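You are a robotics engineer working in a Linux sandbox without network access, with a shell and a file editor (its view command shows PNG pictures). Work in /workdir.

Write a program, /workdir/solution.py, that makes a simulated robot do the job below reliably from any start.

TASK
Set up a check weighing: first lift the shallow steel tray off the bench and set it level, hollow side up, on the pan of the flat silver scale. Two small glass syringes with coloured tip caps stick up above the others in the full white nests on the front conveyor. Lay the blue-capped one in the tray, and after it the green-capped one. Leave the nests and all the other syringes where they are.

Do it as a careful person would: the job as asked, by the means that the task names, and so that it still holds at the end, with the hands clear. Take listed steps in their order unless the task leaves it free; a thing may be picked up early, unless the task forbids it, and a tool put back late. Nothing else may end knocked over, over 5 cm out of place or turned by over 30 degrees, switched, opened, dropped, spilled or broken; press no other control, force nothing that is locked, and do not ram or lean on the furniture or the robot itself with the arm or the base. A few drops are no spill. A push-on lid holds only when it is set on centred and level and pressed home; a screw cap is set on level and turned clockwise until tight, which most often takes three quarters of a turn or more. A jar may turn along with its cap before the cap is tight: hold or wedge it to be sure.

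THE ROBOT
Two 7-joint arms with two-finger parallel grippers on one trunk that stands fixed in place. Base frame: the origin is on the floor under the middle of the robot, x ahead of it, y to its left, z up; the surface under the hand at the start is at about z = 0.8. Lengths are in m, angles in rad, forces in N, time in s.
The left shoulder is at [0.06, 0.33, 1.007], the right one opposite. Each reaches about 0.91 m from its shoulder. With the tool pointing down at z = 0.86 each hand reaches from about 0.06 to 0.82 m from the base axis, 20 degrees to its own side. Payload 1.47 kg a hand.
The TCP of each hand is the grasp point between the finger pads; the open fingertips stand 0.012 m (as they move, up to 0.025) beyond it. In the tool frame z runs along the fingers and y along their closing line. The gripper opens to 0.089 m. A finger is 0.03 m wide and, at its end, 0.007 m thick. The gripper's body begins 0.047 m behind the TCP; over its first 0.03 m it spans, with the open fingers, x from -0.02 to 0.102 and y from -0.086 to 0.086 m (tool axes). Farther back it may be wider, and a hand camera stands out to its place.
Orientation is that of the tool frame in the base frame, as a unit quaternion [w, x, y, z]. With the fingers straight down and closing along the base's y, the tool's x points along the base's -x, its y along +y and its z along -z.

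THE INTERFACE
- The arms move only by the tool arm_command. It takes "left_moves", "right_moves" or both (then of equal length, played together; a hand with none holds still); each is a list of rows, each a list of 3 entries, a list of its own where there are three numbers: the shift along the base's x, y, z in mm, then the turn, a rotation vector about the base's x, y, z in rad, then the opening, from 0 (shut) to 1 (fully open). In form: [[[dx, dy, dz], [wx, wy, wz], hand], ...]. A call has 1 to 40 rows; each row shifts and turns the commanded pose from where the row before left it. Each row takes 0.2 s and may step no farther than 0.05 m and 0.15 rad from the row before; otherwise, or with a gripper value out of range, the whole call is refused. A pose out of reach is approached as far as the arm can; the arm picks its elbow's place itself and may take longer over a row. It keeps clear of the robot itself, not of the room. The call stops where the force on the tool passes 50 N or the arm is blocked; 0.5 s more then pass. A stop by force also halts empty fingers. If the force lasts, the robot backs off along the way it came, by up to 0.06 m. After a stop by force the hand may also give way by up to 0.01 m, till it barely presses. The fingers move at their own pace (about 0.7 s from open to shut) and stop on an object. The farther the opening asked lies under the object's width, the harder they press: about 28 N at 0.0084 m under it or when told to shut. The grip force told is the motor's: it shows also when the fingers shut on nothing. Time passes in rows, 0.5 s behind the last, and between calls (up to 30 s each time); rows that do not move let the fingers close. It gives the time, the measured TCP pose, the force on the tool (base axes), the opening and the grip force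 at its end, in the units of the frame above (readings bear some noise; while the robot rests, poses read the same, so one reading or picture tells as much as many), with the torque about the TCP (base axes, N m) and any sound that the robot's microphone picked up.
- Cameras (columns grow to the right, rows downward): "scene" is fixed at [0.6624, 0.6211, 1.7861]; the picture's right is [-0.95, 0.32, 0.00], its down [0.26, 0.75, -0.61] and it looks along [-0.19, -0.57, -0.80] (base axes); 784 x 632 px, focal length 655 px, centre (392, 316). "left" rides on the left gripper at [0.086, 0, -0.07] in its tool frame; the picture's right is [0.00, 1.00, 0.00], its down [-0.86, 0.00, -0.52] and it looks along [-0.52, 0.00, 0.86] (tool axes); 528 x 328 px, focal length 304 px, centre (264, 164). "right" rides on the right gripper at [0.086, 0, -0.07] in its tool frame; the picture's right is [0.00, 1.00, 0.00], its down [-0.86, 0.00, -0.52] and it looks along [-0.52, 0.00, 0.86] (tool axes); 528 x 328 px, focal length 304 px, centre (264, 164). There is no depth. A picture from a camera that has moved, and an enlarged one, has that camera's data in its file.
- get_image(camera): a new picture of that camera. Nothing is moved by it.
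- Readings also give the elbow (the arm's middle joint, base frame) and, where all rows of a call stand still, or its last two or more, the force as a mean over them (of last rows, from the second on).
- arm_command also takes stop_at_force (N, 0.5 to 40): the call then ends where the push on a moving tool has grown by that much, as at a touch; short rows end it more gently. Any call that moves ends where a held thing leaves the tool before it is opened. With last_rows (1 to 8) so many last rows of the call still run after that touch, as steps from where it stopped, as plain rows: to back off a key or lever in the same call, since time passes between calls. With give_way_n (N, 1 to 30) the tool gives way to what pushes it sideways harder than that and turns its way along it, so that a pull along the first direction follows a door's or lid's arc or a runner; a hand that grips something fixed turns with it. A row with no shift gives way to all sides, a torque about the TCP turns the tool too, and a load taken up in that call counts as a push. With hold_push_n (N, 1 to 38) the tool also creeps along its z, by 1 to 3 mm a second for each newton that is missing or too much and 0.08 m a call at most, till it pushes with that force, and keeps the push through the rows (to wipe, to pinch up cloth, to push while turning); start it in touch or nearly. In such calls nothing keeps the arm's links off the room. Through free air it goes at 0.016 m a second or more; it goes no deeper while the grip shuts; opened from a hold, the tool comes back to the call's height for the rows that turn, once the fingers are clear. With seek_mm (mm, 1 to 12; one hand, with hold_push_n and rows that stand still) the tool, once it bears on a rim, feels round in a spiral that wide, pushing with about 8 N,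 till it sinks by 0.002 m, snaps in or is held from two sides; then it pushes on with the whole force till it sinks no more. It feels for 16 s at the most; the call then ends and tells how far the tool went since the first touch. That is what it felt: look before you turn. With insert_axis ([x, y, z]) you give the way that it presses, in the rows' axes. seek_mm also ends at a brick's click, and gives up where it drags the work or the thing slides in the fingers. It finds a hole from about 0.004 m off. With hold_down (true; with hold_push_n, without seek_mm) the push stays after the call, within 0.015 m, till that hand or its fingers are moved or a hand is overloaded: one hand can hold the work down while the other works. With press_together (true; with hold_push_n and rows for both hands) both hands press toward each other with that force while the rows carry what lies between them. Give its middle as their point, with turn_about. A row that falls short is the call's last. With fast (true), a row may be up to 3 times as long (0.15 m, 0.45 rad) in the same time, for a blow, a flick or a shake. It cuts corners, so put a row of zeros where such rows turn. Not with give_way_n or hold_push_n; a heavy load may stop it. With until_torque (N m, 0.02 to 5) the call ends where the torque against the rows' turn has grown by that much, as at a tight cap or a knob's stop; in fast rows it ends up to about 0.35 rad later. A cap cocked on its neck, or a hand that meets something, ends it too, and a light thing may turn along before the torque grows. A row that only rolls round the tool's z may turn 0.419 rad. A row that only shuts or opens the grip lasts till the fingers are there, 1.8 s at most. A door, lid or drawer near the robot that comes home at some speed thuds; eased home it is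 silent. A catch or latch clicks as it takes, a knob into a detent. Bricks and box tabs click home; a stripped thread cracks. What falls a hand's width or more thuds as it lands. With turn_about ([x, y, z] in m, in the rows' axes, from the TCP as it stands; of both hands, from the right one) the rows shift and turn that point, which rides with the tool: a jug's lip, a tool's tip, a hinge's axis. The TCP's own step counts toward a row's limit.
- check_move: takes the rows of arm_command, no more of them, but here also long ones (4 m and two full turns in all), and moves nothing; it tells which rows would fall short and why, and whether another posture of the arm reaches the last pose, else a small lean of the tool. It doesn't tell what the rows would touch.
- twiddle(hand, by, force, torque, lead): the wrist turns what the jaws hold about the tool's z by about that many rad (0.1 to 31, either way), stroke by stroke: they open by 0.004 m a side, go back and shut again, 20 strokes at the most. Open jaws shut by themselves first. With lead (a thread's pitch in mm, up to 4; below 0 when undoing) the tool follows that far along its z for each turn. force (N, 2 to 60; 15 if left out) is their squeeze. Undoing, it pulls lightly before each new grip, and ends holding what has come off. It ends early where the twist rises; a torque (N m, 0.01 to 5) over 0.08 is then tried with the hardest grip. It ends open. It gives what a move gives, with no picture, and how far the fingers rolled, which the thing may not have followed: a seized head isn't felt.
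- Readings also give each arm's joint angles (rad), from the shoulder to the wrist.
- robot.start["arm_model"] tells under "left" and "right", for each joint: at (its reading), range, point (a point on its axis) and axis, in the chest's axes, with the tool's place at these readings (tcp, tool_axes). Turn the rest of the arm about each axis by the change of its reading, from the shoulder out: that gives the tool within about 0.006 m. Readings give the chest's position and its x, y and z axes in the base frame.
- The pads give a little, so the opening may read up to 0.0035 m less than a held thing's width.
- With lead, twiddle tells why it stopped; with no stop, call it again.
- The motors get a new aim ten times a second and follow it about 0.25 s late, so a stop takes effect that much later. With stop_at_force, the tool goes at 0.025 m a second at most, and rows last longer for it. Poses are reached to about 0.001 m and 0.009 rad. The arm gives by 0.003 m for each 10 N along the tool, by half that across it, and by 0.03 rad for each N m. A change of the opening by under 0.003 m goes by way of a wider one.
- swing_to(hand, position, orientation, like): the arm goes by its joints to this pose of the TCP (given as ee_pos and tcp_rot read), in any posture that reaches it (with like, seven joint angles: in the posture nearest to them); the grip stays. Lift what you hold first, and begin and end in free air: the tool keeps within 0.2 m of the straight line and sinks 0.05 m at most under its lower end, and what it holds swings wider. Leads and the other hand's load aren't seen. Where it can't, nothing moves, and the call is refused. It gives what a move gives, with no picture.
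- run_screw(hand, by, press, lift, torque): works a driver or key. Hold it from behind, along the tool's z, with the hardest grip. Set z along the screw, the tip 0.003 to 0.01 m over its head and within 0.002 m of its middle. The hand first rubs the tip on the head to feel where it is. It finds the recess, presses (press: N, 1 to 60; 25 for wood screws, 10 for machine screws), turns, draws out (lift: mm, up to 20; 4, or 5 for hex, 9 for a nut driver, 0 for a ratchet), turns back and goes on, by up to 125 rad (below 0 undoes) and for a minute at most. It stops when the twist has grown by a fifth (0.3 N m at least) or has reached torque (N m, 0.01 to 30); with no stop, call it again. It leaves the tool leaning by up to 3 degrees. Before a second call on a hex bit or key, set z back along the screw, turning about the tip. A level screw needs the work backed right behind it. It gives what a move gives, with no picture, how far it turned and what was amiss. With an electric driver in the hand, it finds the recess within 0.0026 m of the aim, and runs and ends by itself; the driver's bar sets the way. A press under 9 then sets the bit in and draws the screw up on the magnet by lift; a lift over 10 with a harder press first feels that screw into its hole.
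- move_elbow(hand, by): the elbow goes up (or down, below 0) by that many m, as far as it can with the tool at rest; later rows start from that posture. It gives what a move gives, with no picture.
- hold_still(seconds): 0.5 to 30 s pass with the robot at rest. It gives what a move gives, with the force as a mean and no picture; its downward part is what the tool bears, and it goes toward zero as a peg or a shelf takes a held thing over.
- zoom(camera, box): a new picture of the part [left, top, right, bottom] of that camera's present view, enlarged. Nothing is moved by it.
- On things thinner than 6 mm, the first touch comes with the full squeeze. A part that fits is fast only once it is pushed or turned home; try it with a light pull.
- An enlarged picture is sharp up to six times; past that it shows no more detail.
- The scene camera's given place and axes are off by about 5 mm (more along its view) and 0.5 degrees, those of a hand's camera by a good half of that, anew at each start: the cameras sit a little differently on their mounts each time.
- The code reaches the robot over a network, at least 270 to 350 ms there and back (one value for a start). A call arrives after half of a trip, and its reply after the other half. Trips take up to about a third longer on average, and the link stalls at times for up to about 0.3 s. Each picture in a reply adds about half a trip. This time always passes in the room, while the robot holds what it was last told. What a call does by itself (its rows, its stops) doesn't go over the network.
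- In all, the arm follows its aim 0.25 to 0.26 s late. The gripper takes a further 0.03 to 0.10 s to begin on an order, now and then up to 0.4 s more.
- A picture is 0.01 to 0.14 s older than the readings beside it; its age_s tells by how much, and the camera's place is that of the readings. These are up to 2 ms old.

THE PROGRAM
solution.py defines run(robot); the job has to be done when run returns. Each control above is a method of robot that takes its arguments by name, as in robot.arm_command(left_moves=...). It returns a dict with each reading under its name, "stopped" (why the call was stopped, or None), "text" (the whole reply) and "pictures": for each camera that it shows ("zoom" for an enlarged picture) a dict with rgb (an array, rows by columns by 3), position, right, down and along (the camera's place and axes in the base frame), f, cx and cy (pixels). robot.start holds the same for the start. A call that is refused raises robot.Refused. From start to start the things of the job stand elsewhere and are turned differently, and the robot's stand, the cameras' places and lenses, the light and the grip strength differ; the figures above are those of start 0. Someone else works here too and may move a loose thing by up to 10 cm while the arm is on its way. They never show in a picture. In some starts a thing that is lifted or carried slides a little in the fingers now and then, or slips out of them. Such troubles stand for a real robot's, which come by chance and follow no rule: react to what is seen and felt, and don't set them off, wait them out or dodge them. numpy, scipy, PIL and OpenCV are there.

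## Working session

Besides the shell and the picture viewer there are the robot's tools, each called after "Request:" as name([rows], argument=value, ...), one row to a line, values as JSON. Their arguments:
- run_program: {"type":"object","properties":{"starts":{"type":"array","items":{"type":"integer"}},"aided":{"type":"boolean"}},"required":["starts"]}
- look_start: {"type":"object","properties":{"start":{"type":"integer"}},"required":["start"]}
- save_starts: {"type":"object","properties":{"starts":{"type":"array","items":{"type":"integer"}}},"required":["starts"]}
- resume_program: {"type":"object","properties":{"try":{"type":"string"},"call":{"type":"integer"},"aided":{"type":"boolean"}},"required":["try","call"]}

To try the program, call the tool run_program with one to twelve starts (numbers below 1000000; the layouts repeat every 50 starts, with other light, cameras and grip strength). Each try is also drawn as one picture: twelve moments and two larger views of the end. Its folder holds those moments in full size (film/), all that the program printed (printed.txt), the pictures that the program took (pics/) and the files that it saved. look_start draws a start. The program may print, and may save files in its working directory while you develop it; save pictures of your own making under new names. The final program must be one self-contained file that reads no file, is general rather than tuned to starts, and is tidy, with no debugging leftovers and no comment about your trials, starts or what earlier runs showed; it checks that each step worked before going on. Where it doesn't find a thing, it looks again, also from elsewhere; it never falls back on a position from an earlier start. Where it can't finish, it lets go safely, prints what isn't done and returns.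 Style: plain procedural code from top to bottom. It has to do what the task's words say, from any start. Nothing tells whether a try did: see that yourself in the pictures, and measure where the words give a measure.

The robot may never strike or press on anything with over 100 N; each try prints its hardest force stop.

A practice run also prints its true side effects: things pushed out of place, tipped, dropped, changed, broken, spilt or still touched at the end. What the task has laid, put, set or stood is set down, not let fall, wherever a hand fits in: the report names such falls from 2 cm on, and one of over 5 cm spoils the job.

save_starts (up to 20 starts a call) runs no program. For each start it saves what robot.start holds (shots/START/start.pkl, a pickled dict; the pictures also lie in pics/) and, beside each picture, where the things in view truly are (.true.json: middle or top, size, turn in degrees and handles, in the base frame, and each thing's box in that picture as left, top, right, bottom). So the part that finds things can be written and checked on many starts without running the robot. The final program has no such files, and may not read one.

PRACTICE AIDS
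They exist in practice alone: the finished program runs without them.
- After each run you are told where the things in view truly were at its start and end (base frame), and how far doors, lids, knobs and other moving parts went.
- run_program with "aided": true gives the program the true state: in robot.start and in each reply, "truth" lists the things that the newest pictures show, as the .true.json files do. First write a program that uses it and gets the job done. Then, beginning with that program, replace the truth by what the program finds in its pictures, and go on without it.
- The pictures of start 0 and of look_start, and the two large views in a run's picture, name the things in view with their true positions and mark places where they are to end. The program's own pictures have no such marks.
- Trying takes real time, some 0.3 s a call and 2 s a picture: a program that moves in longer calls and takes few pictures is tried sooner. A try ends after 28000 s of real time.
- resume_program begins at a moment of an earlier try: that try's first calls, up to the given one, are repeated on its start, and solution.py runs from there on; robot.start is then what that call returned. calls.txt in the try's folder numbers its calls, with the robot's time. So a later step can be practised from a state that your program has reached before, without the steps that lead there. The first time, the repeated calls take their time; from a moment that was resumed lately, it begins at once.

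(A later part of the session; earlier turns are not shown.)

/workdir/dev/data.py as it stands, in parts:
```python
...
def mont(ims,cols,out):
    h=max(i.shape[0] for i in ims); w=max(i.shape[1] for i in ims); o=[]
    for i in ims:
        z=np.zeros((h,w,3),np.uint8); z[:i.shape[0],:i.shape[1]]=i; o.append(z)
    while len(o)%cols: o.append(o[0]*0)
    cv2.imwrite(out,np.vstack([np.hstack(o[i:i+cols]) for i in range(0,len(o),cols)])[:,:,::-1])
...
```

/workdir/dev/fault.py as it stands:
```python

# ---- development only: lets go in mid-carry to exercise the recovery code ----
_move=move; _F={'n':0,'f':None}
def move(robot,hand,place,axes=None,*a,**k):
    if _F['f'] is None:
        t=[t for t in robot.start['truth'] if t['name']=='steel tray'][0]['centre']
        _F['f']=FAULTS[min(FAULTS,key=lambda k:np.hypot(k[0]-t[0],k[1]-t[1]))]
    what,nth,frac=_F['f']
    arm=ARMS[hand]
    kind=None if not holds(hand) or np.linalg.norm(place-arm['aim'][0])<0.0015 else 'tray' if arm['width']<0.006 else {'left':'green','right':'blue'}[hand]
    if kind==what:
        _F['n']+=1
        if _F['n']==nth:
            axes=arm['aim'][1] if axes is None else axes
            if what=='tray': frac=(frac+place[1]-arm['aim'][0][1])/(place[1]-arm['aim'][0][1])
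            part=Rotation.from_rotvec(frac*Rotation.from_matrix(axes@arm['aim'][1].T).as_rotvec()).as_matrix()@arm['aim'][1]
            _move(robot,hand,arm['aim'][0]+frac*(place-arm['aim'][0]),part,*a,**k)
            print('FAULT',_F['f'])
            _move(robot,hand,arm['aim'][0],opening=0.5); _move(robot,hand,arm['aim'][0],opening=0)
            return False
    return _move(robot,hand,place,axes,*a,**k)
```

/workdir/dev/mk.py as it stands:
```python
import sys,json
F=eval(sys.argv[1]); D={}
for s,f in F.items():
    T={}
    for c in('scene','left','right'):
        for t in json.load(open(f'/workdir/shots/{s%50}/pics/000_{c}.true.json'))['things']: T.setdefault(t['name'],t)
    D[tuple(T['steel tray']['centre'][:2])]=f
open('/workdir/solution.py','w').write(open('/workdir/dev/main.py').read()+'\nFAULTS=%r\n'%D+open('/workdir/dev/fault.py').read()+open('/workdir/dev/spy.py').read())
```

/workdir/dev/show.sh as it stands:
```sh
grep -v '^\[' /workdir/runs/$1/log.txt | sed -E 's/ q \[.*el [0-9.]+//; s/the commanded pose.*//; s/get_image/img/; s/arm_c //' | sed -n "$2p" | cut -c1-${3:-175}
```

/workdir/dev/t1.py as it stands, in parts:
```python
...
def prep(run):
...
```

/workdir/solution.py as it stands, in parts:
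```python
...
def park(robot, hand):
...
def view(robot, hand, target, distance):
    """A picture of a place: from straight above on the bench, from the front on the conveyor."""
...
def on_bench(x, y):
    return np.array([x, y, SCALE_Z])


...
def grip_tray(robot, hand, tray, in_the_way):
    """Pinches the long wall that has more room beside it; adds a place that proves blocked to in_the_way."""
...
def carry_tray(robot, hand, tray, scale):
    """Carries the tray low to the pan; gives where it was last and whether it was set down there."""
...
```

```bash
cd /workdir && for s in 0 2; do echo "== $s"; bash dev/show.sh 012_start$s 1,200 200 | grep -A24 FAULT | sed -E 's/\| (blue|green).*//'; done; for s in 3 7; do echo "== $s"; bash dev/show.sh 012_start$s 1,200 200 | grep -B1 -A32 FAULT | sed -E 's/steel[^|]*//' ; done
```

```text
== 0
FAULT ('tray', 3, 0.11)
  #19 36.2s l follow:526<carry_tray:529 [0.3246, -0.0399, 0.8743] F [-0.5, -0.1, -0.6] w 0.0442 0.1
  #20 37.6s l follow:526<carry_tray:529 [0.3247, -0.0399, 0.8741] F [-0.5, -0.5, 0.2] w 0.0 22.3
  #21 39.3s l let_go:367<carry_tray:535 [0.3249, -0.0401, 0.8751] F [0.4, 0.3, -0.3] w 0.022 0.1
  #22 41.4s l let_go:368<carry_tray:535 [0.3253, -0.0399, 0.9544] F [-0.4, -0.1, -0.1] w 0.022 0.1
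  #23 44.3s l view:414<find_tray:444 [0.4078, -0.0304, 1.0141] F [1.3, -0.1, -0.1] w 0.0887 0.0
  #24 img left view:415<find_tray:444 steel [0.373, -0.038, 0.823] -95.0 9 
  #25 img left find_tray:456<set_tray:543 steel [0.373, -0.038, 0.823] -95.0 9 
  #26 49.0s l grip_tray:496<set_tray:552 [0.3185, -0.0141, 0.9525] F [-0.2, -0.4, 0.5] w 0.0358 0.1
  #27 img left grip_tray:498<set_tray:552 steel [0.373, -0.038, 0.823] -95.0 9 
  #28 53.9s l grip_tray:500<set_tray:552 [0.3179, -0.0256, 0.8721] F [-0.1, 0.4, -0.5] w 0.0358 0.0
  #29 img left grip_tray:498<set_tray:552 steel [0.373, -0.038, 0.823] -95.0 9 
  #30 56.6s l grip_tray:500<set_tray:552 [0.3183, -0.03, 0.8436] F [-1.0, 0.3, 0.2] w 0.0358 0.1
  #31 img left grip_tray:504<set_tray:552 steel [0.373, -0.038, 0.823] -95.0 9 
  #32 58.8s l grip_tray:505<set_tray:552 [0.3181, -0.0297, 0.8437] F [0.3, -0.8, -0.2] w 0.0028 24.9
  #33 60.1s l follow:526<carry_tray:529 [0.3184, -0.0295, 0.8732] F [0.3, 0.4, -1.6] w 0.0028 25.6
  #34 61.5s l follow:526<carry_tray:529 [0.3232, -0.0319, 0.8725] F [-0.6, 0.8, -1.0] w 0.0028 25.8
  #35 64.0s l follow:526<carry_tray:529 [0.3237, -0.1499, 0.8723] F [1.0, -0.3, -1.6] w 0.0028 25.4
  #36 67.1s l lower:363<carry_tray:529 [0.323, -0.1491, 0.8497] F [-0.6, 0.8, -1.8] w 0.0028 25.6 stopped in row 10 (left hand): the force on the tool changed by as much as was asked; 
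  #37 68.5s l let_go:367<carry_tray:535 [0.323, -0.1495, 0.851] F [0.0, 0.2, -1.1] w 0.0219 0.0
  #38 70.7s l let_go:368<carry_tray:535 [0.323, -0.1489, 0.9299] F [0.6, -0.2, 0.3] w 0.0219 0.0
  #39 73.3s l view:414<find_tray:444 [0.4014, -0.123, 1.0148] F [-0.4, 0.1, 0.6] w 0.0889 0.1
  #40 img left view:415<find_tray:444 steel [0.377, -0.149, 0.827] -90.0 0 
  #41 img left find_tray:456<set_tray:543 steel [0.377, -0.149, 0.827] -90.0 0 
  #42 76.5s l park:375<view:408 [0.4015, -0.1224, 1.0398] F [0.5, -0.6, 0.3] w 0.0889 0.1
== 2
FAULT ('tray', 3, 0.065)
  #19 32.2s l follow:526<carry_tray:529 [0.3329, -0.0308, 0.8735] F [-0.2, 0.1, 0.1] w 0.044 0.0
  #20 33.7s l follow:526<carry_tray:529 [0.3328, -0.0308, 0.8735] F [0.0, -0.4, -0.8] w 0.0 17.0
  #21 35.3s l let_go:367<carry_tray:535 [0.333, -0.0306, 0.8743] F [0.0, -0.3, -0.1] w 0.0222 0.1
  #22 37.3s l let_go:368<carry_tray:535 [0.3335, -0.0325, 0.9539] F [-0.9, 0.3, 0.7] w 0.0222 0.2
  #23 39.8s l view:414<find_tray:444 [0.415, -0.0277, 1.016] F [-0.2, 0.1, 0.0] w 0.0891 0.1
  #24 img left view:415<find_tray:444 steel [0.38, 0.005, 0.82] 62.0 6 
  #25 42.1s l view:414<find_tray:451 [0.4158, 0.0175, 1.0146] F [-0.7, -0.2, 0.0] w 0.0891 0.1
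  #26 img left view:415<find_tray:451 steel [0.38, 0.005, 0.82] 62.0 6 
  #27 img left find_tray:456<set_tray:543 steel [0.38, 0.005, 0.82] 62.0 6 
  #28 46.2s l grip_tray:496<set_tray:552 [0.3347, 0.045, 0.9475] F [0.4, 0.1, 0.4] w 0.0358 0.0
  #29 img left grip_tray:498<set_tray:552 steel [0.38, 0.005, 0.82] 62.0 6 
  #30 50.8s l grip_tray:500<set_tray:552 [0.3345, 0.0349, 0.8684] F [0.7, 0.4, -1.2] w 0.0358 0.1
  #31 img left grip_tray:498<set_tray:552 steel [0.38, 0.005, 0.82] 62.0 6 
  #32 53.6s l grip_tray:500<set_tray:552 [0.334, 0.031, 0.838] F [0.4, 0.1, 0.9] w 0.0358 0.0
  #33 img left grip_tray:504<set_tray:552 steel [0.38, 0.005, 0.82] 62.0 6 
  #34 55.6s l grip_tray:505<set_tray:552 [0.3342, 0.0311, 0.8379] F [0.5, -1.1, 0.1] w 0.0028 25.3
  #35 57.1s l follow:526<carry_tray:529 [0.3339, 0.0316, 0.8689] F [0.2, 0.7, -2.1] w 0.0028 24.9
  #36 58.5s l follow:526<carry_tray:529 [0.3328, 0.0302, 0.872] F [-0.1, 0.2, -1.6] w 0.0028 24.8
  #37 62.0s l follow:526<carry_tray:529 [0.3252, -0.1501, 0.8721] F [0.4, -0.1, -1.1] w 0.0035 25.6
  #38 64.8s l lower:363<carry_tray:529 [0.3255, -0.1507, 0.8521] F [-0.1, 1.1, 0.4] w 0.003 26.2 stopped in row 9 (left hand): the force on the tool changed by as much as was asked; 
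  #39 66.3s l let_go:367<carry_tray:535 [0.3256, -0.1508, 0.8521] F [-0.5, -0.7, 0.7] w 0.0219 0.1
  #40 68.3s l let_go:368<carry_tray:535 [0.3271, -0.1512, 0.9331] F [-0.1, -0.4, -0.3] w 0.0219 0.1
  #41 71.0s l view:414<find_tray:444 [0.4029, -0.1238, 1.0159] F [0.6, -0.7, 0.0] w 0.0889 0.1
  #42 img left view:415<find_tray:444 steel [0.379, -0.15, 0.827] 90.0 0 
== 3
  #42 73.4s r lay_syringe:668<put_syringe:692 [0.5173, -0.1977, 0.9853] F [0.1, -0.3, -0.6] w 0.0106 27.3
FAULT ('blue', 2, 0.9)
  #43 74.6s r lay_syringe:668<put_syringe:692 [0.5177, -0.1979, 0.9854] F [-0.1, -0.1, -1.3] w 0.0445 0.0 heard: thud
  #44 76.0s r lay_syringe:668<put_syringe:692 [0.5177, -0.1979, 0.9854] F [-0.8, -0.6, 0.6] w 0.0002 20.5
  #45 77.6s r let_go:367<lay_syringe:672 [0.5172, -0.1987, 0.9862] F [-0.5, 0.1, 0.5] w 0.0218 0.1
  #46 79.6s r let_go:368<lay_syringe:672 [0.5177, -0.1987, 1.0662] F [0.1, -0.5, 0.2] w 0.0218 0.1
  #47 81.8s r view:414<stereo_view:420 [0.5378, -0.2304, 1.0144] F [0.6, -0.2, -0.2] w 0.0887 0.0
  #48 img right view:415<stereo_view:420 | blue  [0.517, -0.103, 0.806] -140.0 86 | green [0.741, 0.134, 0.948] -90.0 0
  #49 83.6s r stereo_view:421<find_cap:578 [0.4763, -0.2659, 1.0135] F [0.0, 0.0, -1.0] w 0.0887 0.0
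  #50 img right stereo_view:422<find_cap:578 | blue  [0.517, -0.103, 0.806] -140.0 86 | green [0.741, 0.134, 0.948] -90.0 0
  #51 86.9s r grip_syringe:617<put_syringe:691 [0.5308, -0.0584, 0.9468] F [-0.5, -0.2, 0.2] w 0.023 0.1
  #52 img right grip_syringe:618<put_syringe:691 | blue  [0.517, -0.103, 0.806] -140.0 86 | green [0.741, 0.134, 0.948] -90.0 0
  #53 89.1s r grip_syringe:617<put_syringe:691 [0.4728, -0.115, 0.9468] F [-0.2, 0.0, 0.5] w 0.023 0.2
  #54 img right grip_syringe:618<put_syringe:691 | blue  [0.517, -0.103, 0.806] -140.0 86 | green [0.741, 0.134, 0.948] -90.0 0
  #55 94.5s r grip_syringe:617<put_syringe:691 [0.5015, -0.0863, 0.8573] F [-0.1, 0.4, -0.5] w 0.023 0.1
  #56 img right grip_syringe:618<put_syringe:691 | blue  [0.517, -0.103, 0.806] -140.0 86 | green [0.741, 0.134, 0.948] -90.0 0
  #57 98.4s r grip_syringe:630<put_syringe:691 [0.5016, -0.0865, 0.8252] F [-0.4, -0.4, 1.7] w 0.023 0.1 stopped in row 12 (right hand): the force on the tool changed by as much as was asked; 
  #58 99.4s r grip_syringe:631<put_syringe:691 [0.5017, -0.0866, 0.8262] F [-0.3, 0.7, -0.4] w 0.023 0.1
  #59 100.7s r grip_syringe:634<put_syringe:691 [0.5018, -0.0866, 0.8262] F [-0.4, 0.0, 0.3] w 0.0159 0.0
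  #60 101.9s r grip_syringe:635<put_syringe:691 [0.5018, -0.0866, 0.8262] F [-0.3, -0.2, -0.9] w 0.0105 26.9
  #61 105.1s r lay_syringe:659<put_syringe:692 [0.5015, -0.087, 0.9404] F [-0.2, -0.6, 0.5] w 0.0105 26.6
  #62 106.8s r lay_syringe:668<put_syringe:692 [0.4275, -0.1194, 0.9407] F [0.6, -0.3, 0.2] w 0.0105 26.8
  #63 109.0s r lay_syringe:670<put_syringe:692 [0.3545, -0.1515, 0.8856] F [0.0, -0.5, 0.8] w 0.0105 27.3
  #64 img right lay_syringe:674<put_syringe:692 | blue  [0.354, -0.174, 0.865] 176.0 87 | green [0.741, 0.134, 0.948] -90.0 0
  #65 113.3s r lower:363<lay_syringe:680 [0.3541, -0.1511, 0.8482] F [-0.1, 0.2, 1.8] w 0.0105 27.3 stopped in row 15 (right hand): the force on the tool changed by as much as was asked; 
  #66 114.8s r let_go:367<lay_syringe:681 [0.354, -0.1508, 0.8491] F [0.3, -0.2, 0.2] w 0.0219 0.0
  #67 116.9s r let_go:368<lay_syringe:681 [0.3539, -0.1505, 0.9283] F [-0.1, 0.7, 1.0] w 0.0219 0.1
  #68 120.1s r view:414<stereo_view:420 [0.3898, -0.1592, 1.0155] F [0.3, -0.2, -0.1] w 0.0886 0.1
  #69 img right view:415<stereo_view:420 | blue  [0.354, -0.173, 0.828] 176.0 86 | green [0.741, 0.134, 0.948] -90.0 0
  #70 121.9s r stereo_view:421<find_cap:578 [0.3734, -0.2274, 1.0155] F [-1.0, 0.6, -0.8] w 0.0886 0.0
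  #71 img right stereo_view:422<find_cap:578 | blue  [0.354, -0.173, 0.828] 176.0 86 | green [0.741, 0.134, 0.948] -90.0 0
  #72 123.5s r park:375<view:408 [0.3735, -0.2271, 1.0404] F [-0.8, 0.2, -0.3] w 0.0886 0.1
  #73 125.7s r park:376<view:408 [0.4015, -0.4302, 1.1203] F [-0.1, 0.4, -0.2] w 0.0886 0.1
  #74 127.2s swing l unpark:386<view:410 [0.5499, 0.2194, 1.1205] F [0.1, 0.3, -0.1] w 0.0887 0.0
== 7
  #80 145.0s l lay_syringe:668<put_syringe:692 [0.6252, 0.024, 0.9849] F [-0.1, -0.3, -0.3] w 0.011 28.1
FAULT ('green', 2, 0.7)
  #81 146.5s l lay_syringe:668<put_syringe:692 [0.6254, 0.0237, 0.9845] F [0.1, -0.3, -0.3] w 0.0445 0.0 heard: thud
  #82 148.0s l lay_syringe:668<put_syringe:692 [0.6254, 0.0237, 0.9845] F [-0.7, 0.4, -0.5] w 0.0002 16.5
  #83 149.1s l let_go:367<lay_syringe:672 [0.625, 0.0229, 0.9861] F [0.2, -0.3, -0.1] w 0.0218 0.1
  #84 151.2s l let_go:368<lay_syringe:672 [0.6251, 0.0248, 1.0664] F [-0.4, 0.8, 0.6] w 0.0218 0.1
  #85 153.6s l view:414<stereo_view:420 [0.522, 0.0412, 1.1023] F [-0.1, -0.3, -0.1] w 0.0889 0.1
  #86 img left view:415<stereo_view:420 | blue  [0.408, -0.175, 0.828] -178.0 86 | green [0.628, 0.036, 0.806] -95.0 86
  #87 155.4s l stereo_view:421<find_cap:578 [0.528, 0.1104, 1.1046] F [0.4, 0.1, -0.4] w 0.0889 0.1
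  #88 img left stereo_view:422<find_cap:578 | blue  [0.408, -0.175, 0.828] -178.0 86 | green [0.628, 0.036, 0.806] -95.0 86
  #89 158.6s l grip_syringe:617<put_syringe:691 [0.6042, 0.0728, 0.9475] F [0.5, 0.8, 0.2] w 0.0227 0.0
  #90 img left grip_syringe:618<put_syringe:691 | blue  [0.408, -0.175, 0.828] -178.0 86 | green [0.628, 0.036, 0.806] -95.0 86
  #91 160.9s l grip_syringe:617<put_syringe:691 [0.6112, -0.0079, 0.9462] F [-0.1, 0.1, 0.2] w 0.0227 0.0
  #92 img left grip_syringe:618<put_syringe:691 | blue  [0.408, -0.175, 0.828] -178.0 86 | green [0.628, 0.036, 0.806] -95.0 86
  #93 166.4s l grip_syringe:617<put_syringe:691 [0.6084, 0.0329, 0.856] F [0.8, -0.2, -0.1] w 0.0227 0.0
  #94 img left grip_syringe:618<put_syringe:691 | blue  [0.408, -0.175, 0.828] -178.0 86 | green [0.628, 0.036, 0.806] -95.0 86
  #95 170.5s l grip_syringe:630<put_syringe:691 [0.6078, 0.0334, 0.8252] F [-0.8, -0.3, 1.0] w 0.0227 0.1 stopped in row 12 (left hand): the force on the tool changed by as much as was asked; 
  #96 171.6s l grip_syringe:631<put_syringe:691 [0.6071, 0.0339, 0.8264] F [-0.3, -0.1, 0.1] w 0.0227 0.1
  #97 172.9s l grip_syringe:634<put_syringe:691 [0.6072, 0.034, 0.8263] F [-0.3, 0.3, 0.1] w 0.0156 0.1
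  #98 174.3s l grip_syringe:635<put_syringe:691 [0.6072, 0.034, 0.8263] F [0.2, -0.1, -0.4] w 0.0109 28.3
  #99 177.6s l lay_syringe:659<put_syringe:692 [0.6071, 0.0334, 0.9394] F [1.1, -0.3, -0.1] w 0.0109 27.7
  #100 179.8s l lay_syringe:668<put_syringe:692 [0.5288, -0.0561, 0.9383] F [0.3, 0.2, -0.9] w 0.0109 28.2
  #101 182.3s l lay_syringe:670<put_syringe:692 [0.4469, -0.1468, 0.8846] F [0.0, -0.3, 0.0] w 0.0109 28.5
  #102 img left lay_syringe:674<put_syringe:692 | blue  [0.408, -0.175, 0.828] -178.0 86 | green [0.447, -0.125, 0.865] -12.0 86
  #103 186.8s l lower:363<lay_syringe:680 [0.4464, -0.1451, 0.8483] F [-0.1, 0.1, 0.5] w 0.0109 28.1 stopped in row 15 (left hand): the force on the tool changed by as much as was asked; 
  #104 188.4s l let_go:367<lay_syringe:681 [0.4464, -0.146, 0.8496] F [0.4, 0.2, 1.6] w 0.0219 0.0
  #105 190.4s l let_go:368<lay_syringe:681 [0.4457, -0.1457, 0.9288] F [0.2, -0.5, 0.2] w 0.0219 0.1
  #106 193.2s l view:414<stereo_view:420 [0.4606, -0.1142, 1.0132] F [-0.2, -0.3, -0.6] w 0.0885 0.1
  #107 img left view:415<stereo_view:420 | blue  [0.408, -0.175, 0.828] -178.0 86 | green [0.446, -0.124, 0.828] -12.0 86
  #108 195.9s l stereo_view:421<find_cap:578 [0.3985, -0.0835, 1.0128] F [1.4, -0.7, -0.1] w 0.0885 0.0
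  #109 img left stereo_view:422<find_cap:578 | blue  [0.408, -0.175, 0.828] -178.0 86 | green [0.446, -0.124, 0.828] -12.0 86
  #110 198.7s l view:414<stereo_view:420 [0.445, -0.1182, 1.0148] F [0.6, -0.6, 0.0] w 0.0885 0.1
  #111 img left view:415<stereo_view:420 | blue  [0.408, -0.175, 0.828] -178.0 86 | green [0.446, -0.124, 0.828] -12.0 86
  #112 201.3s l stereo_view:421<do_job:716 [0.3858, -0.0812, 1.013] F [0.5, 0.0, 0.1] w 0.0885 0.0
```

```bash
cd /workdir/dev && cat >> fault.py <<'EOF'
_put=put_syringe
def put_syringe(robot,colour,hand,near,tray,scale,laid):
    if _F['f'][0]=='shift_'+colour and not _F['n']:
        _F['n']=1; print('FAULT',_F['f'])
        park(robot,'right'); view(robot,'left',on_bench(*tray['rim'][:2]),0.3)
        grip_tray(robot,'left',tray,[np.array([scale['button']])])
        carry_tray(robot,'left',tray,dict(scale,pan=scale['pan']+[_F['f'][1],_F['f'][2],0]))
    return _put(robot,colour,hand,near,tray,scale,laid)
EOF
python mk.py "{17:('shift_blue',0.0,0.05),18:('shift_green',0.02,-0.04),19:('blue',1,1.0),20:('green',3,0.7),22:('green',2,0.25),23:('blue',3,0.65)}" && python -c "import ast;ast.parse(open('../solution.py').read())"
```

```text
(no output)
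```

Request:
run_program(starts=[17,18,19,20,22,23], aided=true)

```text
start 17: the program ran to its end; ended at 209 s after 128 calls; force stops 0; side effects: none; picture: runs/013_start17/film.png
truly, at the start (base frame, m): steel tray middle [0.42, 0.114, 0.809], turned -2.0 degrees; check scale pan top [0.378, -0.2, 0.818], turned -90.0 degrees; blue capped syringe middle [0.741, -0.259, 0.948], turned -90.0 degrees; green capped syringe middle [0.741, 0.084, 0.948], turned -90.0 degrees; front left syringe nest middle [0.826, 0.024, 0.906], turned -90.0 degrees; front right syringe nest middle [0.826, -0.285, 0.906], turned -90.0 degrees; check scale middle [0.36, -0.2, 0.809], turned -90.0 degrees; red pot lid middle [0.565, -0.28, 0.879], turned -90.0 degrees; check scale tare button middle [0.274, -0.255, 0.819], slid to -0.0 (shut 0.0, open 0.002); grey capped syringe middle [0.575, 0.145, 0.837], turned -90.0 degrees; reject pot middle [0.565, -0.28, 0.841], turned -90.0 degrees; blue sample rack middle [0.575, 0.17, 0.817], turned -90.0 degrees; green pot lid middle [0.575, -0.38, 0.879], turned -90.0 degrees
truly, at the end (base frame, m): steel tray middle [0.378, -0.203, 0.827], turned 89.0 degrees; check scale pan top [0.378, -0.2, 0.818], turned -90.0 degrees; blue capped syringe middle [0.363, -0.233, 0.828], turned -180.0 degrees; green capped syringe middle [0.395, -0.176, 0.828], turned -4.0 degrees; front left syringe nest middle [0.826, 0.024, 0.906], turned -90.0 degrees; front right syringe nest middle [0.826, -0.285, 0.906], turned -90.0 degrees; green pot lid middle [0.575, -0.38, 0.879], turned -90.0 degrees; red pot lid middle [0.565, -0.28, 0.879], turned -90.0 degrees; quality sample pot middle [0.575, -0.38, 0.841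], turned -90.0 degrees; reject pot middle [0.565, -0.28, 0.841], turned -90.0 degrees; check scale tare button middle [0.274, -0.255, 0.819], slid to -0.0 (shut 0.0, open 0.002); red emergency stop button middle [0.407, -0.745, 0.907], slid to 0.0 (shut 0.0, open 0.007); check scale middle [0.36, -0.2, 0.809], turned -90.0 degrees; row lifter switch middle [0.312, -0.745, 0.888], turned to 45.0 degrees (shut -45.0, open 45.0); syringe middle [0.733, -0.345, 0.884], turned -90.0 degrees; syringe middle [0.743, -0.363, 0.884], turned -90.0 degrees
truly, parts that move: check scale tare button slides from 0 (shut) to 2 (open) mm: -0 at the start, -0 to -0 on the way, -0 at the end; red emergency stop button slides from 0 (shut) to 7 (open) mm: 0 at the start, 0 to 0 on the way, 0 at the end; row lifter switch turns from -45 (shut) to 45 (open) degrees: 45 at the start, 45 to 45 on the way, 45 at the end
FAULT ('shift_blue', 0.0, 0.05) / Done: the tray is on the pan with both syringes in it.

start 18: the program ran to its end; ended at 226 s after 128 calls; force stops 0; side effects: none; picture: runs/013_start18/film.png
truly, at the start (base frame, m): steel tray middle [0.305, 0.18, 0.809], turned 101.0 degrees; check scale pan top [0.378, -0.15, 0.818], turned -90.0 degrees; blue capped syringe middle [0.741, -0.209, 0.948], turned -90.0 degrees; green capped syringe middle [0.741, 0.134, 0.948], turned -90.0 degrees; front left syringe nest middle [0.826, 0.075, 0.906], turned -90.0 degrees; front right syringe nest middle [0.826, -0.235, 0.906], turned -90.0 degrees; check scale middle [0.36, -0.15, 0.809], turned -90.0 degrees; red pot lid middle [0.565, -0.23, 0.879], turned -90.0 degrees; grey capped syringe middle [0.575, 0.195, 0.837], turned -90.0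 degrees; check scale tare button middle [0.274, -0.205, 0.819], slid to -0.0 (shut 0.0, open 0.002); blue sample rack middle [0.575, 0.22, 0.817], turned -90.0 degrees; reject pot middle [0.565, -0.23, 0.841], turned -90.0 degrees; green pot lid middle [0.575, -0.33, 0.879], turned -90.0 degrees
truly, at the end (base frame, m): steel tray middle [0.382, -0.15, 0.827], turned 90.0 degrees; check scale pan top [0.378, -0.15, 0.818], turned -90.0 degrees; blue capped syringe middle [0.363, -0.178, 0.828], turned -178.0 degrees; green capped syringe middle [0.404, -0.119, 0.828], turned -2.0 degrees; front left syringe nest middle [0.826, 0.074, 0.906], turned -90.0 degrees; front right syringe nest middle [0.826, -0.235, 0.906], turned -90.0 degrees; green pot lid middle [0.575, -0.33, 0.879], turned -90.0 degrees; red emergency stop button middle [0.407, -0.695, 0.907], slid to 0.0 (shut 0.0, open 0.007); green start button middle [0.53, 0.618, 0.86], slid to -0.0 (shut 0.0, open 0.004); quality sample pot middle [0.575, -0.33, 0.841], turned -90.0 degrees; red pot lid middle [0.565, -0.23, 0.879], turned -90.0 degrees; row lifter switch middle [0.312, -0.695, 0.888], turned to 45.0 degrees (shut -45.0, open 45.0); pre-inked stamp middle [0.435, 0.67, 0.833], turned -84.0 degrees; reject pot middle [0.565, -0.23, 0.841], turned -90.0 degrees; check scale tare button middle [0.274, -0.205, 0.819], slid to -0.0 (shut 0.0, open 0.002); grey capped syringe middle [0.575, 0.195, 0.837], turned -90.0 degrees
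truly, parts that move: check scale tare button slides from 0 (shut) to 2 (open) mm: -0 at the start, -0 to -0 on the way, -0 at the end; red emergency stop button slides from 0 (shut) to 7 (open) mm: 0 at the start, 0 to 0 on the way, 0 at the end; row lifter switch turns from -45 (shut) to 45 (open) degrees: 45 at the start, 45 to 45 on the way, 45 at the end; green start button slides from 0 (shut) to 4 (open) mm: -0 at the start, -0 to -0 on the way, -0 at the end
FAULT ('shift_green', 0.02, -0.04) / Done: the tray is on the pan with both syringes in it.

start 19: the program ran to its end; ended at 142 s after 88 calls; force stops 0; side effects: none; picture: runs/013_start19/film.png
truly, at the start (base frame, m): steel tray middle [0.338, 0.303, 0.809], turned 119.0 degrees; check scale pan top [0.378, -0.15, 0.818], turned -90.0 degrees; blue capped syringe middle [0.741, -0.209, 0.948], turned -90.0 degrees; green capped syringe middle [0.741, 0.134, 0.948], turned -90.0 degrees; front left syringe nest middle [0.826, 0.074, 0.906], turned -90.0 degrees; front right syringe nest middle [0.826, -0.235, 0.906], turned -90.0 degrees; check scale middle [0.36, -0.15, 0.809], turned -90.0 degrees; red pot lid middle [0.565, -0.23, 0.879], turned -90.0 degrees; check scale tare button middle [0.274, -0.205, 0.819], slid to -0.0 (shut 0.0, open 0.002); grey capped syringe middle [0.575, 0.195, 0.837], turned -90.0 degrees; reject pot middle [0.565, -0.23, 0.841], turned -90.0 degrees; blue sample rack middle [0.575, 0.22, 0.817], turned -90.0 degrees; green pot lid middle [0.575, -0.33, 0.879], turned -90.0 degrees; quality sample pot middle [0.575, -0.33, 0.841], turned -90.0 degrees; syringe middle [0.733, 0.152, 0.884], turned -90.0 degrees; syringe middle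 [0.733, -0.158, 0.884], turned -90.0 degrees
truly, at the end (base frame, m): steel tray middle [0.379, -0.148, 0.827], turned 91.0 degrees; check scale pan top [0.378, -0.15, 0.818], turned -90.0 degrees; blue capped syringe middle [0.721, -0.207, 0.916], turned -134.0 degrees; green capped syringe middle [0.741, 0.134, 0.948], turned -90.0 degrees; front left syringe nest middle [0.826, 0.074, 0.906], turned -90.0 degrees; front right syringe nest middle [0.826, -0.235, 0.906], turned -90.0 degrees; green pot lid middle [0.575, -0.33, 0.879], turned -90.0 degrees; red emergency stop button middle [0.407, -0.695, 0.907], slid to 0.0 (shut 0.0, open 0.007); quality sample pot middle [0.575, -0.33, 0.841], turned -90.0 degrees; green start button middle [0.53, 0.618, 0.86], slid to -0.0 (shut 0.0, open 0.004); red pot lid middle [0.565, -0.23, 0.879], turned -90.0 degrees; row lifter switch middle [0.312, -0.695, 0.888], turned to 45.0 degrees (shut -45.0, open 45.0); reject pot middle [0.565, -0.23, 0.841], turned -90.0 degrees; check scale tare button middle [0.274, -0.205, 0.819], slid to -0.0 (shut 0.0, open 0.002); grey capped syringe middle [0.575, 0.195, 0.837], turned -90.0 degrees; blue sample rack middle [0.575, 0.22, 0.817], turned -90.0 degrees
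truly, parts that move: check scale tare button slides from 0 (shut) to 2 (open) mm: -0 at the start, -0 to -0 on the way, -0 at the end; red emergency stop button slides from 0 (shut) to 7 (open) mm: 0 at the start, 0 to 0 on the way, 0 at the end; row lifter switch turns from -45 (shut) to 45 (open) degrees: 45 at the start, 45 to 45 on the way, 45 at the end; green start button slides from 0 (shut) to 4 (open) mm: -0 at the start, -0 to -0 on the way, -0 at the end
FAULT ('blue', 1, 1.0) / Not done: the blue-capped syringe is missing from the tray, and so is the green-capped one.

start 20: the program ran to its end; ended at 135 s after 84 calls; force stops 0; side effects: none; picture: runs/013_start20/film.png
truly, at the start (base frame, m): steel tray middle [0.399, 0.029, 0.809], turned -9.0 degrees; check scale pan top [0.378, -0.2, 0.818], turned -90.0 degrees; blue capped syringe middle [0.741, -0.259, 0.948], turned -90.0 degrees; green capped syringe middle [0.741, 0.084, 0.948], turned -90.0 degrees; front left syringe nest middle [0.826, 0.024, 0.906], turned -90.0 degrees; front right syringe nest middle [0.826, -0.285, 0.906], turned -90.0 degrees; red pot lid middle [0.565, -0.28, 0.879], turned -90.0 degrees; green pot lid middle [0.575, -0.38, 0.879], turned -90.0 degrees; reject pot middle [0.565, -0.28, 0.841], turned -90.0 degrees; check scale middle [0.36, -0.2, 0.809], turned -90.0 degrees; check scale tare button middle [0.274, -0.255, 0.819], slid to -0.0 (shut 0.0, open 0.002); quality sample pot middle [0.575, -0.38, 0.841], turned -90.0 degrees; grey capped syringe middle [0.575, 0.145, 0.837], turned -90.0 degrees; syringe middle [0.733, -0.277, 0.884], turned -90.0 degrees; syringe middle [0.733, -0.242, 0.884], turned -90.0 degrees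; syringe middle [0.733, -0.311, 0.884], turned -90.0 degrees
truly, at the end (base frame, m): steel tray middle [0.381, -0.197, 0.827], turned 91.0 degrees; check scale pan top [0.378, -0.2, 0.818], turned -90.0 degrees; blue capped syringe middle [0.366, -0.223, 0.828], turned -178.0 degrees; green capped syringe middle [0.335, -0.157, 0.828], turned 18.0 degrees; front left syringe nest middle [0.826, 0.024, 0.906], turned -90.0 degrees; front right syringe nest middle [0.826, -0.285, 0.906], turned -90.0 degrees; green pot lid middle [0.575, -0.38, 0.879], turned -90.0 degrees; red pot lid middle [0.565, -0.28, 0.879], turned -90.0 degrees; quality sample pot middle [0.575, -0.38, 0.841], turned -90.0 degrees; reject pot middle [0.565, -0.28, 0.841], turned -90.0 degrees; check scale tare button middle [0.274, -0.255, 0.819], slid to -0.0 (shut 0.0, open 0.002); red emergency stop button middle [0.407, -0.745, 0.907], slid to 0.0 (shut 0.0, open 0.007); check scale middle [0.36, -0.2, 0.809], turned -90.0 degrees; row lifter switch middle [0.312, -0.745, 0.888], turned to 45.0 degrees (shut -45.0, open 45.0); syringe middle [0.733, -0.345, 0.884], turned -90.0 degrees; syringe middle [0.743, -0.363, 0.884], turned -90.0 degrees
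truly, parts that move: check scale tare button slides from 0 (shut) to 2 (open) mm: -0 at the start, -0 to -0 on the way, -0 at the end; red emergency stop button slides from 0 (shut) to 7 (open) mm: 0 at the start, 0 to 0 on the way, 0 at the end; row lifter switch turns from -45 (shut) to 45 (open) degrees: 45 at the start, 45 to 45 on the way, 45 at the end
FAULT ('green', 3, 0.7) / Done: the tray is on the pan with both syringes in it.

start 22: the program ran to its end; ended at 227 s after 142 calls; force stops 0; side effects: none; picture: runs/013_start22/film.png
truly, at the start (base frame, m): steel tray middle [0.408, 0.173, 0.809], turned -8.0 degrees; check scale pan top [0.378, -0.2, 0.818], turned -90.0 degrees; blue capped syringe middle [0.741, -0.259, 0.948], turned -90.0 degrees; green capped syringe middle [0.741, 0.084, 0.948], turned -90.0 degrees; front left syringe nest middle [0.826, 0.024, 0.906], turned -90.0 degrees; front right syringe nest middle [0.826, -0.285, 0.906], turned -90.0 degrees; grey capped syringe middle [0.575, 0.145, 0.837], turned -90.0 degrees; check scale middle [0.36, -0.2, 0.809], turned -90.0 degrees; blue sample rack middle [0.575, 0.17, 0.817], turned -90.0 degrees; red pot lid middle [0.565, -0.28, 0.879], turned -90.0 degrees; check scale tare button middle [0.274, -0.255, 0.819], slid to -0.0 (shut 0.0, open 0.002); reject pot middle [0.565, -0.28, 0.841], turned -90.0 degrees; green pot lid middle [0.575, -0.38, 0.879], turned -90.0 degrees
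truly, at the end (base frame, m): steel tray middle [0.381, -0.201, 0.827], turned -90.0 degrees; check scale pan top [0.378, -0.2, 0.818], turned -90.0 degrees; blue capped syringe middle [0.361, -0.231, 0.828], turned -180.0 degrees; green capped syringe middle [0.66, -0.009, 0.806], turned 134.0 degrees; front left syringe nest middle [0.826, 0.024, 0.906], turned -90.0 degrees; front right syringe nest middle [0.826, -0.285, 0.906], turned -90.0 degrees; green pot lid middle [0.575, -0.38, 0.879], turned -90.0 degrees; red pot lid middle [0.565, -0.28, 0.879], turned -90.0 degrees; quality sample pot middle [0.575, -0.38, 0.841], turned -90.0 degrees; reject pot middle [0.565, -0.28, 0.841], turned -90.0 degrees; check scale tare button middle [0.274, -0.255, 0.819], slid to -0.0 (shut 0.0, open 0.002); red emergency stop button middle [0.407, -0.745, 0.907], slid to 0.0 (shut 0.0, open 0.007); check scale middle [0.36, -0.2, 0.809], turned -90.0 degrees; row lifter switch middle [0.312, -0.745, 0.888], turned to 45.0 degrees (shut -45.0, open 45.0); syringe middle [0.733, -0.345, 0.884], turned -90.0 degrees; syringe middle [0.743, -0.363, 0.884], turned -90.0 degrees
truly, parts that move: check scale tare button slides from 0 (shut) to 2 (open) mm: -0 at the start, -0 to -0 on the way, -0 at the end; red emergency stop button slides from 0 (shut) to 7 (open) mm: 0 at the start, 0 to 0 on the way, 0 at the end; row lifter switch turns from -45 (shut) to 45 (open) degrees: 45 at the start, 45 to 45 on the way, 45 at the end
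FAULT ('green', 2, 0.25) / Not done: the green-capped syringe is missing from the tray.

start 23: the program ran to its end; ended at 139 s after 84 calls; force stops 0; side effects: none; picture: runs/013_start23/film.png
truly, at the start (base frame, m): steel tray middle [0.346, 0.145, 0.809], turned -25.0 degrees; check scale pan top [0.378, -0.2, 0.818], turned -90.0 degrees; blue capped syringe middle [0.741, -0.259, 0.948], turned -90.0 degrees; green capped syringe middle [0.741, 0.084, 0.948], turned -90.0 degrees; front left syringe nest middle [0.826, 0.024, 0.906], turned -90.0 degrees; front right syringe nest middle [0.826, -0.285, 0.906], turned -90.0 degrees; grey capped syringe middle [0.575, 0.145, 0.837], turned -90.0 degrees; blue sample rack middle [0.575, 0.17, 0.817], turned -90.0 degrees; check scale middle [0.36, -0.2, 0.809], turned -90.0 degrees; red pot lid middle [0.565, -0.28, 0.879], turned -90.0 degrees; check scale tare button middle [0.274, -0.255, 0.819], slid to -0.0 (shut 0.0, open 0.002); reject pot middle [0.565, -0.28, 0.841], turned -90.0 degrees; green pot lid middle [0.575, -0.38, 0.879], turned -90.0 degrees; syringe middle [0.733, 0.102, 0.884], turned -90.0 degrees; syringe middle [0.733, 0.067, 0.884], turned -90.0 degrees
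truly, at the end (base frame, m): steel tray middle [0.377, -0.199, 0.827], turned -89.0 degrees; check scale pan top [0.378, -0.2, 0.818], turned -90.0 degrees; blue capped syringe middle [0.39, -0.175, 0.828], turned 167.0 degrees; green capped syringe middle [0.355, -0.172, 0.828], turned 1.0 degrees; front left syringe nest middle [0.826, 0.024, 0.906], turned -90.0 degrees; front right syringe nest middle [0.826, -0.285, 0.906], turned -90.0 degrees; green pot lid middle [0.575, -0.38, 0.879], turned -90.0 degrees; green start button middle [0.53, 0.568, 0.86], slid to -0.0 (shut 0.0, open 0.004); red pot lid middle [0.565, -0.28, 0.879], turned -90.0 degrees; quality sample pot middle [0.575, -0.38, 0.841], turned -90.0 degrees; reject pot middle [0.565, -0.28, 0.841], turned -90.0 degrees; check scale tare button middle [0.274, -0.255, 0.819], slid to -0.0 (shut 0.0, open 0.002); red emergency stop button middle [0.407, -0.745, 0.907], slid to 0.0 (shut 0.0, open 0.007); check scale middle [0.36, -0.2, 0.809], turned -90.0 degrees; row lifter switch middle [0.312, -0.745, 0.888], turned to 45.0 degrees (shut -45.0, open 45.0); syringe middle [0.733, -0.345, 0.884], turned -90.0 degrees
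truly, parts that move: check scale tare button slides from 0 (shut) to 2 (open) mm: -0 at the start, -0 to -0 on the way, -0 at the end; red emergency stop button slides from 0 (shut) to 7 (open) mm: 0 at the start, 0 to 0 on the way, 0 at the end; row lifter switch turns from -45 (shut) to 45 (open) degrees: 45 at the start, 45 to 45 on the way, 45 at the end; green start button slides from 0 (shut) to 4 (open) mm: -0 at the start, -0 to -0 on the way, -0 at the end
FAULT ('blue', 3, 0.65) / Done: the tray is on the pan with both syringes in it.
```

```bash
cd /workdir && bash dev/show.sh 013_start19 1,200 170 | grep -B1 -A46 FAULT | sed -E 's/steel[^|]*//; s/\| green.*//; s/ F \[[^]]*\]//' ; echo; bash dev/show.sh 013_start22 1,200 170 | grep -B1 -A14 FAULT | sed -E 's/steel[^|]*//; s/\| blue[^|]*//; s/ F \[[^]]*\]//'; cd dev; python - <<'EOF'
from t1 import *
L=prep('/workdir/runs/013_start19'); L=[e for e in L if e['n']>44]
L2=prep('/workdir/runs/013_start22'); L2=[e for e in L2 if e['n']>70]
print([e['n'] for e in L],[e['n'] for e in L2])
mont([e['pic']['rgb'] for e in L[:6]]+[e['pic']['rgb'] for e in L2[:6]],3,'/tmp/a.png')
EOF
```

```text
  #41 72.6s r lay_syringe:659<put_syringe:692 [0.7255, -0.2043, 0.9851] w 0.0107 28.3
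FAULT ('blue', 1, 1.0)
  #42 74.1s r lay_syringe:659<put_syringe:692 [0.7254, -0.2043, 0.9847] w 0.0443 0.1
  #43 75.6s r lay_syringe:659<put_syringe:692 [0.7254, -0.2043, 0.9847] w 0.0 22.4
  #44 76.7s r let_go:367<lay_syringe:672 [0.7254, -0.2043, 0.9847] w 0.022 0.1
  #45 78.8s r let_go:368<lay_syringe:672 [0.7248, -0.2059, 1.0655] w 0.022 0.1
  #46 80.5s r view:414<stereo_view:420 [0.6239, -0.1737, 1.1035] w 0.0889 0.1
  #47 img right view:415<stereo_view:420 | blue  [0.721, -0.207, 0.916] -134.0 74 
  #48 83.2s r stereo_view:421<find_cap:578 [0.6117, -0.244, 1.1046] w 0.0889 0.0
  #49 img right stereo_view:422<find_cap:578 | blue  [0.721, -0.207, 0.916] -134.0 74 
  #50 86.8s r grip_syringe:617<put_syringe:691 [0.706, -0.1736, 1.0614] w 0.0223 0.1 right hand out of reach, approached as far as the arm can: row 6 (
  #51 img right grip_syringe:618<put_syringe:691 | blue  [0.721, -0.207, 0.916] -134.0 74 
  #52 89.6s r view:414<stereo_view:420 [0.5996, -0.1642, 1.1021] w 0.0889 0.0
  #53 img right view:415<stereo_view:420 | blue  [0.721, -0.207, 0.916] -134.0 74 
  #54 91.5s r stereo_view:421<find_cap:578 [0.5877, -0.2341, 1.1022] w 0.0889 0.0
  #55 img right stereo_view:422<find_cap:578 | blue  [0.721, -0.207, 0.916] -134.0 74 
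  #56 94.5s r grip_syringe:617<put_syringe:691 [0.7052, -0.1683, 1.0567] w 0.0227 0.2 right hand out of reach, approached as far as the arm can: row 7
  #57 img right grip_syringe:618<put_syringe:691 | blue  [0.721, -0.207, 0.916] -134.0 74 
  #58 97.1s r view:414<stereo_view:420 [0.6021, -0.1629, 1.1028] w 0.0889 0.0
  #59 img right view:415<stereo_view:420 | blue  [0.721, -0.207, 0.916] -134.0 74 
  #60 98.9s r stereo_view:421<find_cap:578 [0.5898, -0.2306, 1.1045] w 0.0889 0.0
  #61 img right stereo_view:422<find_cap:578 | blue  [0.721, -0.207, 0.916] -134.0 74 
  #62 101.9s r grip_syringe:617<put_syringe:691 [0.7044, -0.1652, 1.054] w 0.0222 0.1 right hand out of reach, approached as far as the arm can: row 7
  #63 img right grip_syringe:618<put_syringe:691 | blue  [0.721, -0.207, 0.916] -134.0 74 
  #64 105.2s r view:414<stereo_view:420 [0.6063, -0.1703, 1.1038] w 0.0881 0.0
  #65 img right view:415<stereo_view:420 | blue  [0.721, -0.207, 0.916] -134.0 74 
  #66 107.2s r stereo_view:421<find_cap:578 [0.5913, -0.238, 1.1053] w 0.0881 0.1
  #67 img right stereo_view:422<find_cap:578 | blue  [0.721, -0.207, 0.916] -134.0 74 
  #68 110.9s r grip_syringe:617<put_syringe:691 [0.7043, -0.1735, 1.0578] w 0.0225 0.0 right hand out of reach, approached as far as the arm can: row 7
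  #69 img right grip_syringe:618<put_syringe:691 | blue  [0.721, -0.207, 0.916] -134.0 74 
  #70 114.2s r view:414<stereo_view:420 [0.6016, -0.1685, 1.1035] w 0.0891 0.0
  #71 img right view:415<stereo_view:420 | blue  [0.721, -0.207, 0.916] -134.0 74 
  #72 116.1s r stereo_view:421<find_cap:578 [0.5897, -0.2363, 1.1016] w 0.0891 0.1
  #73 img right stereo_view:422<find_cap:578 | blue  [0.721, -0.207, 0.916] -134.0 74 
  #74 119.2s r grip_syringe:617<put_syringe:691 [0.705, -0.172, 1.0576] w 0.0212 0.1 right hand out of reach, approached as far as the arm can: row 7 (
  #75 img right grip_syringe:618<put_syringe:691 | blue  [0.721, -0.207, 0.916] -134.0 74 
  #76 121.7s r view:414<stereo_view:420 [0.6019, -0.1642, 1.1039] w 0.0887 0.0
  #77 img right view:415<stereo_view:420 | blue  [0.721, -0.207, 0.916] -134.0 74 
  #78 123.6s r stereo_view:421<find_cap:578 [0.5897, -0.2318, 1.1035] w 0.0887 0.0
  #79 img right stereo_view:422<find_cap:578 | blue  [0.721, -0.207, 0.916] -134.0 74 
  #80 127.3s r grip_syringe:617<put_syringe:691 [0.7033, -0.1681, 1.0583] w 0.0225 0.1 right hand out of reach, approached as far as the arm can: row 
  #81 img right grip_syringe:618<put_syringe:691 | blue  [0.721, -0.207, 0.916] -134.0 74 
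  #82 131.1s r view:414<stereo_view:420 [0.6028, -0.1649, 1.104] w 0.0888 0.0
  #83 img right view:415<stereo_view:420 | blue  [0.721, -0.207, 0.916] -134.0 74 
  #84 133.7s r stereo_view:421<find_cap:578 [0.591, -0.2356, 1.1014] w 0.0888 0.2
  #85 img right stereo_view:422<find_cap:578 | blue  [0.721, -0.207, 0.916] -134.0 74 
  #86 137.4s r grip_syringe:617<put_syringe:691 [0.7045, -0.1696, 1.0581] w 0.0216 0.1 right hand out of reach, approached as far as the arm can: row 7 
  #87 img right grip_syringe:618<put_syringe:691 | blue  [0.721, -0.207, 0.916] -134.0 74 

  #80 140.5s l lay_syringe:668<put_syringe:692 [0.6718, 0.0437, 0.9855] w 0.011 28.0
FAULT ('green', 2, 0.25)
  #81 141.9s l lay_syringe:668<put_syringe:692 [0.6719, 0.0431, 0.9847] w 0.0444 0.1
  #82 143.3s l lay_syringe:668<put_syringe:692 [0.6716, 0.0427, 0.9856] w 0.0 21.9
  #83 144.8s l let_go:367<lay_syringe:672 [0.6717, 0.043, 0.9868] w 0.0223 0.1
  #84 146.8s l let_go:368<lay_syringe:672 [0.671, 0.0431, 1.0655] w 0.0223 0.0
  #85 149.0s l view:414<stereo_view:420 [0.5696, 0.0522, 1.1042] w 0.0888 0.0
  #86 img left view:415<stereo_view:420 | green [0.66, -0.009, 0.806] 134.0 86
  #87 151.5s l stereo_view:421<find_cap:578 [0.5718, 0.1222, 1.1057] w 0.0888 0.1
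  #88 img left stereo_view:422<find_cap:578 | green [0.66, -0.009, 0.806] 134.0 86
  #89 155.2s l grip_syringe:617<put_syringe:691 [0.6442, 0.0342, 0.9481] w 0.0229 0.1
  #90 img left grip_syringe:618<put_syringe:691 | green [0.66, -0.009, 0.806] 134.0 86
  #91 157.3s l grip_syringe:617<put_syringe:691 [0.6764, 0.0049, 0.9491] w 0.0226 0.2 left hand out of reach, approached as far as the arm can: row 3
  #92 img left grip_syringe:618<put_syringe:691 | green [0.66, -0.009, 0.806] 134.0 86
  #93 160.4s l view:414<stereo_view:420 [0.5722, 0.0233, 1.1029] w 0.0887 0.1
  #94 img left view:415<stereo_view:420 | green [0.66, -0.009, 0.806] 134.0 86
[47, 49, 51, 53, 55, 57, 59, 61, 63, 65, 67, 69, 71, 73, 75, 77, 79, 81, 83, 85, 87] [71, 73, 75, 86, 88, 90, 92, 94, 96, 98, 100, 102, 104, 106, 108, 110, 112, 114, 116, 118, 120, 122, 124, 126, 128, 130, 132, 134, 136, 138, 140]
```

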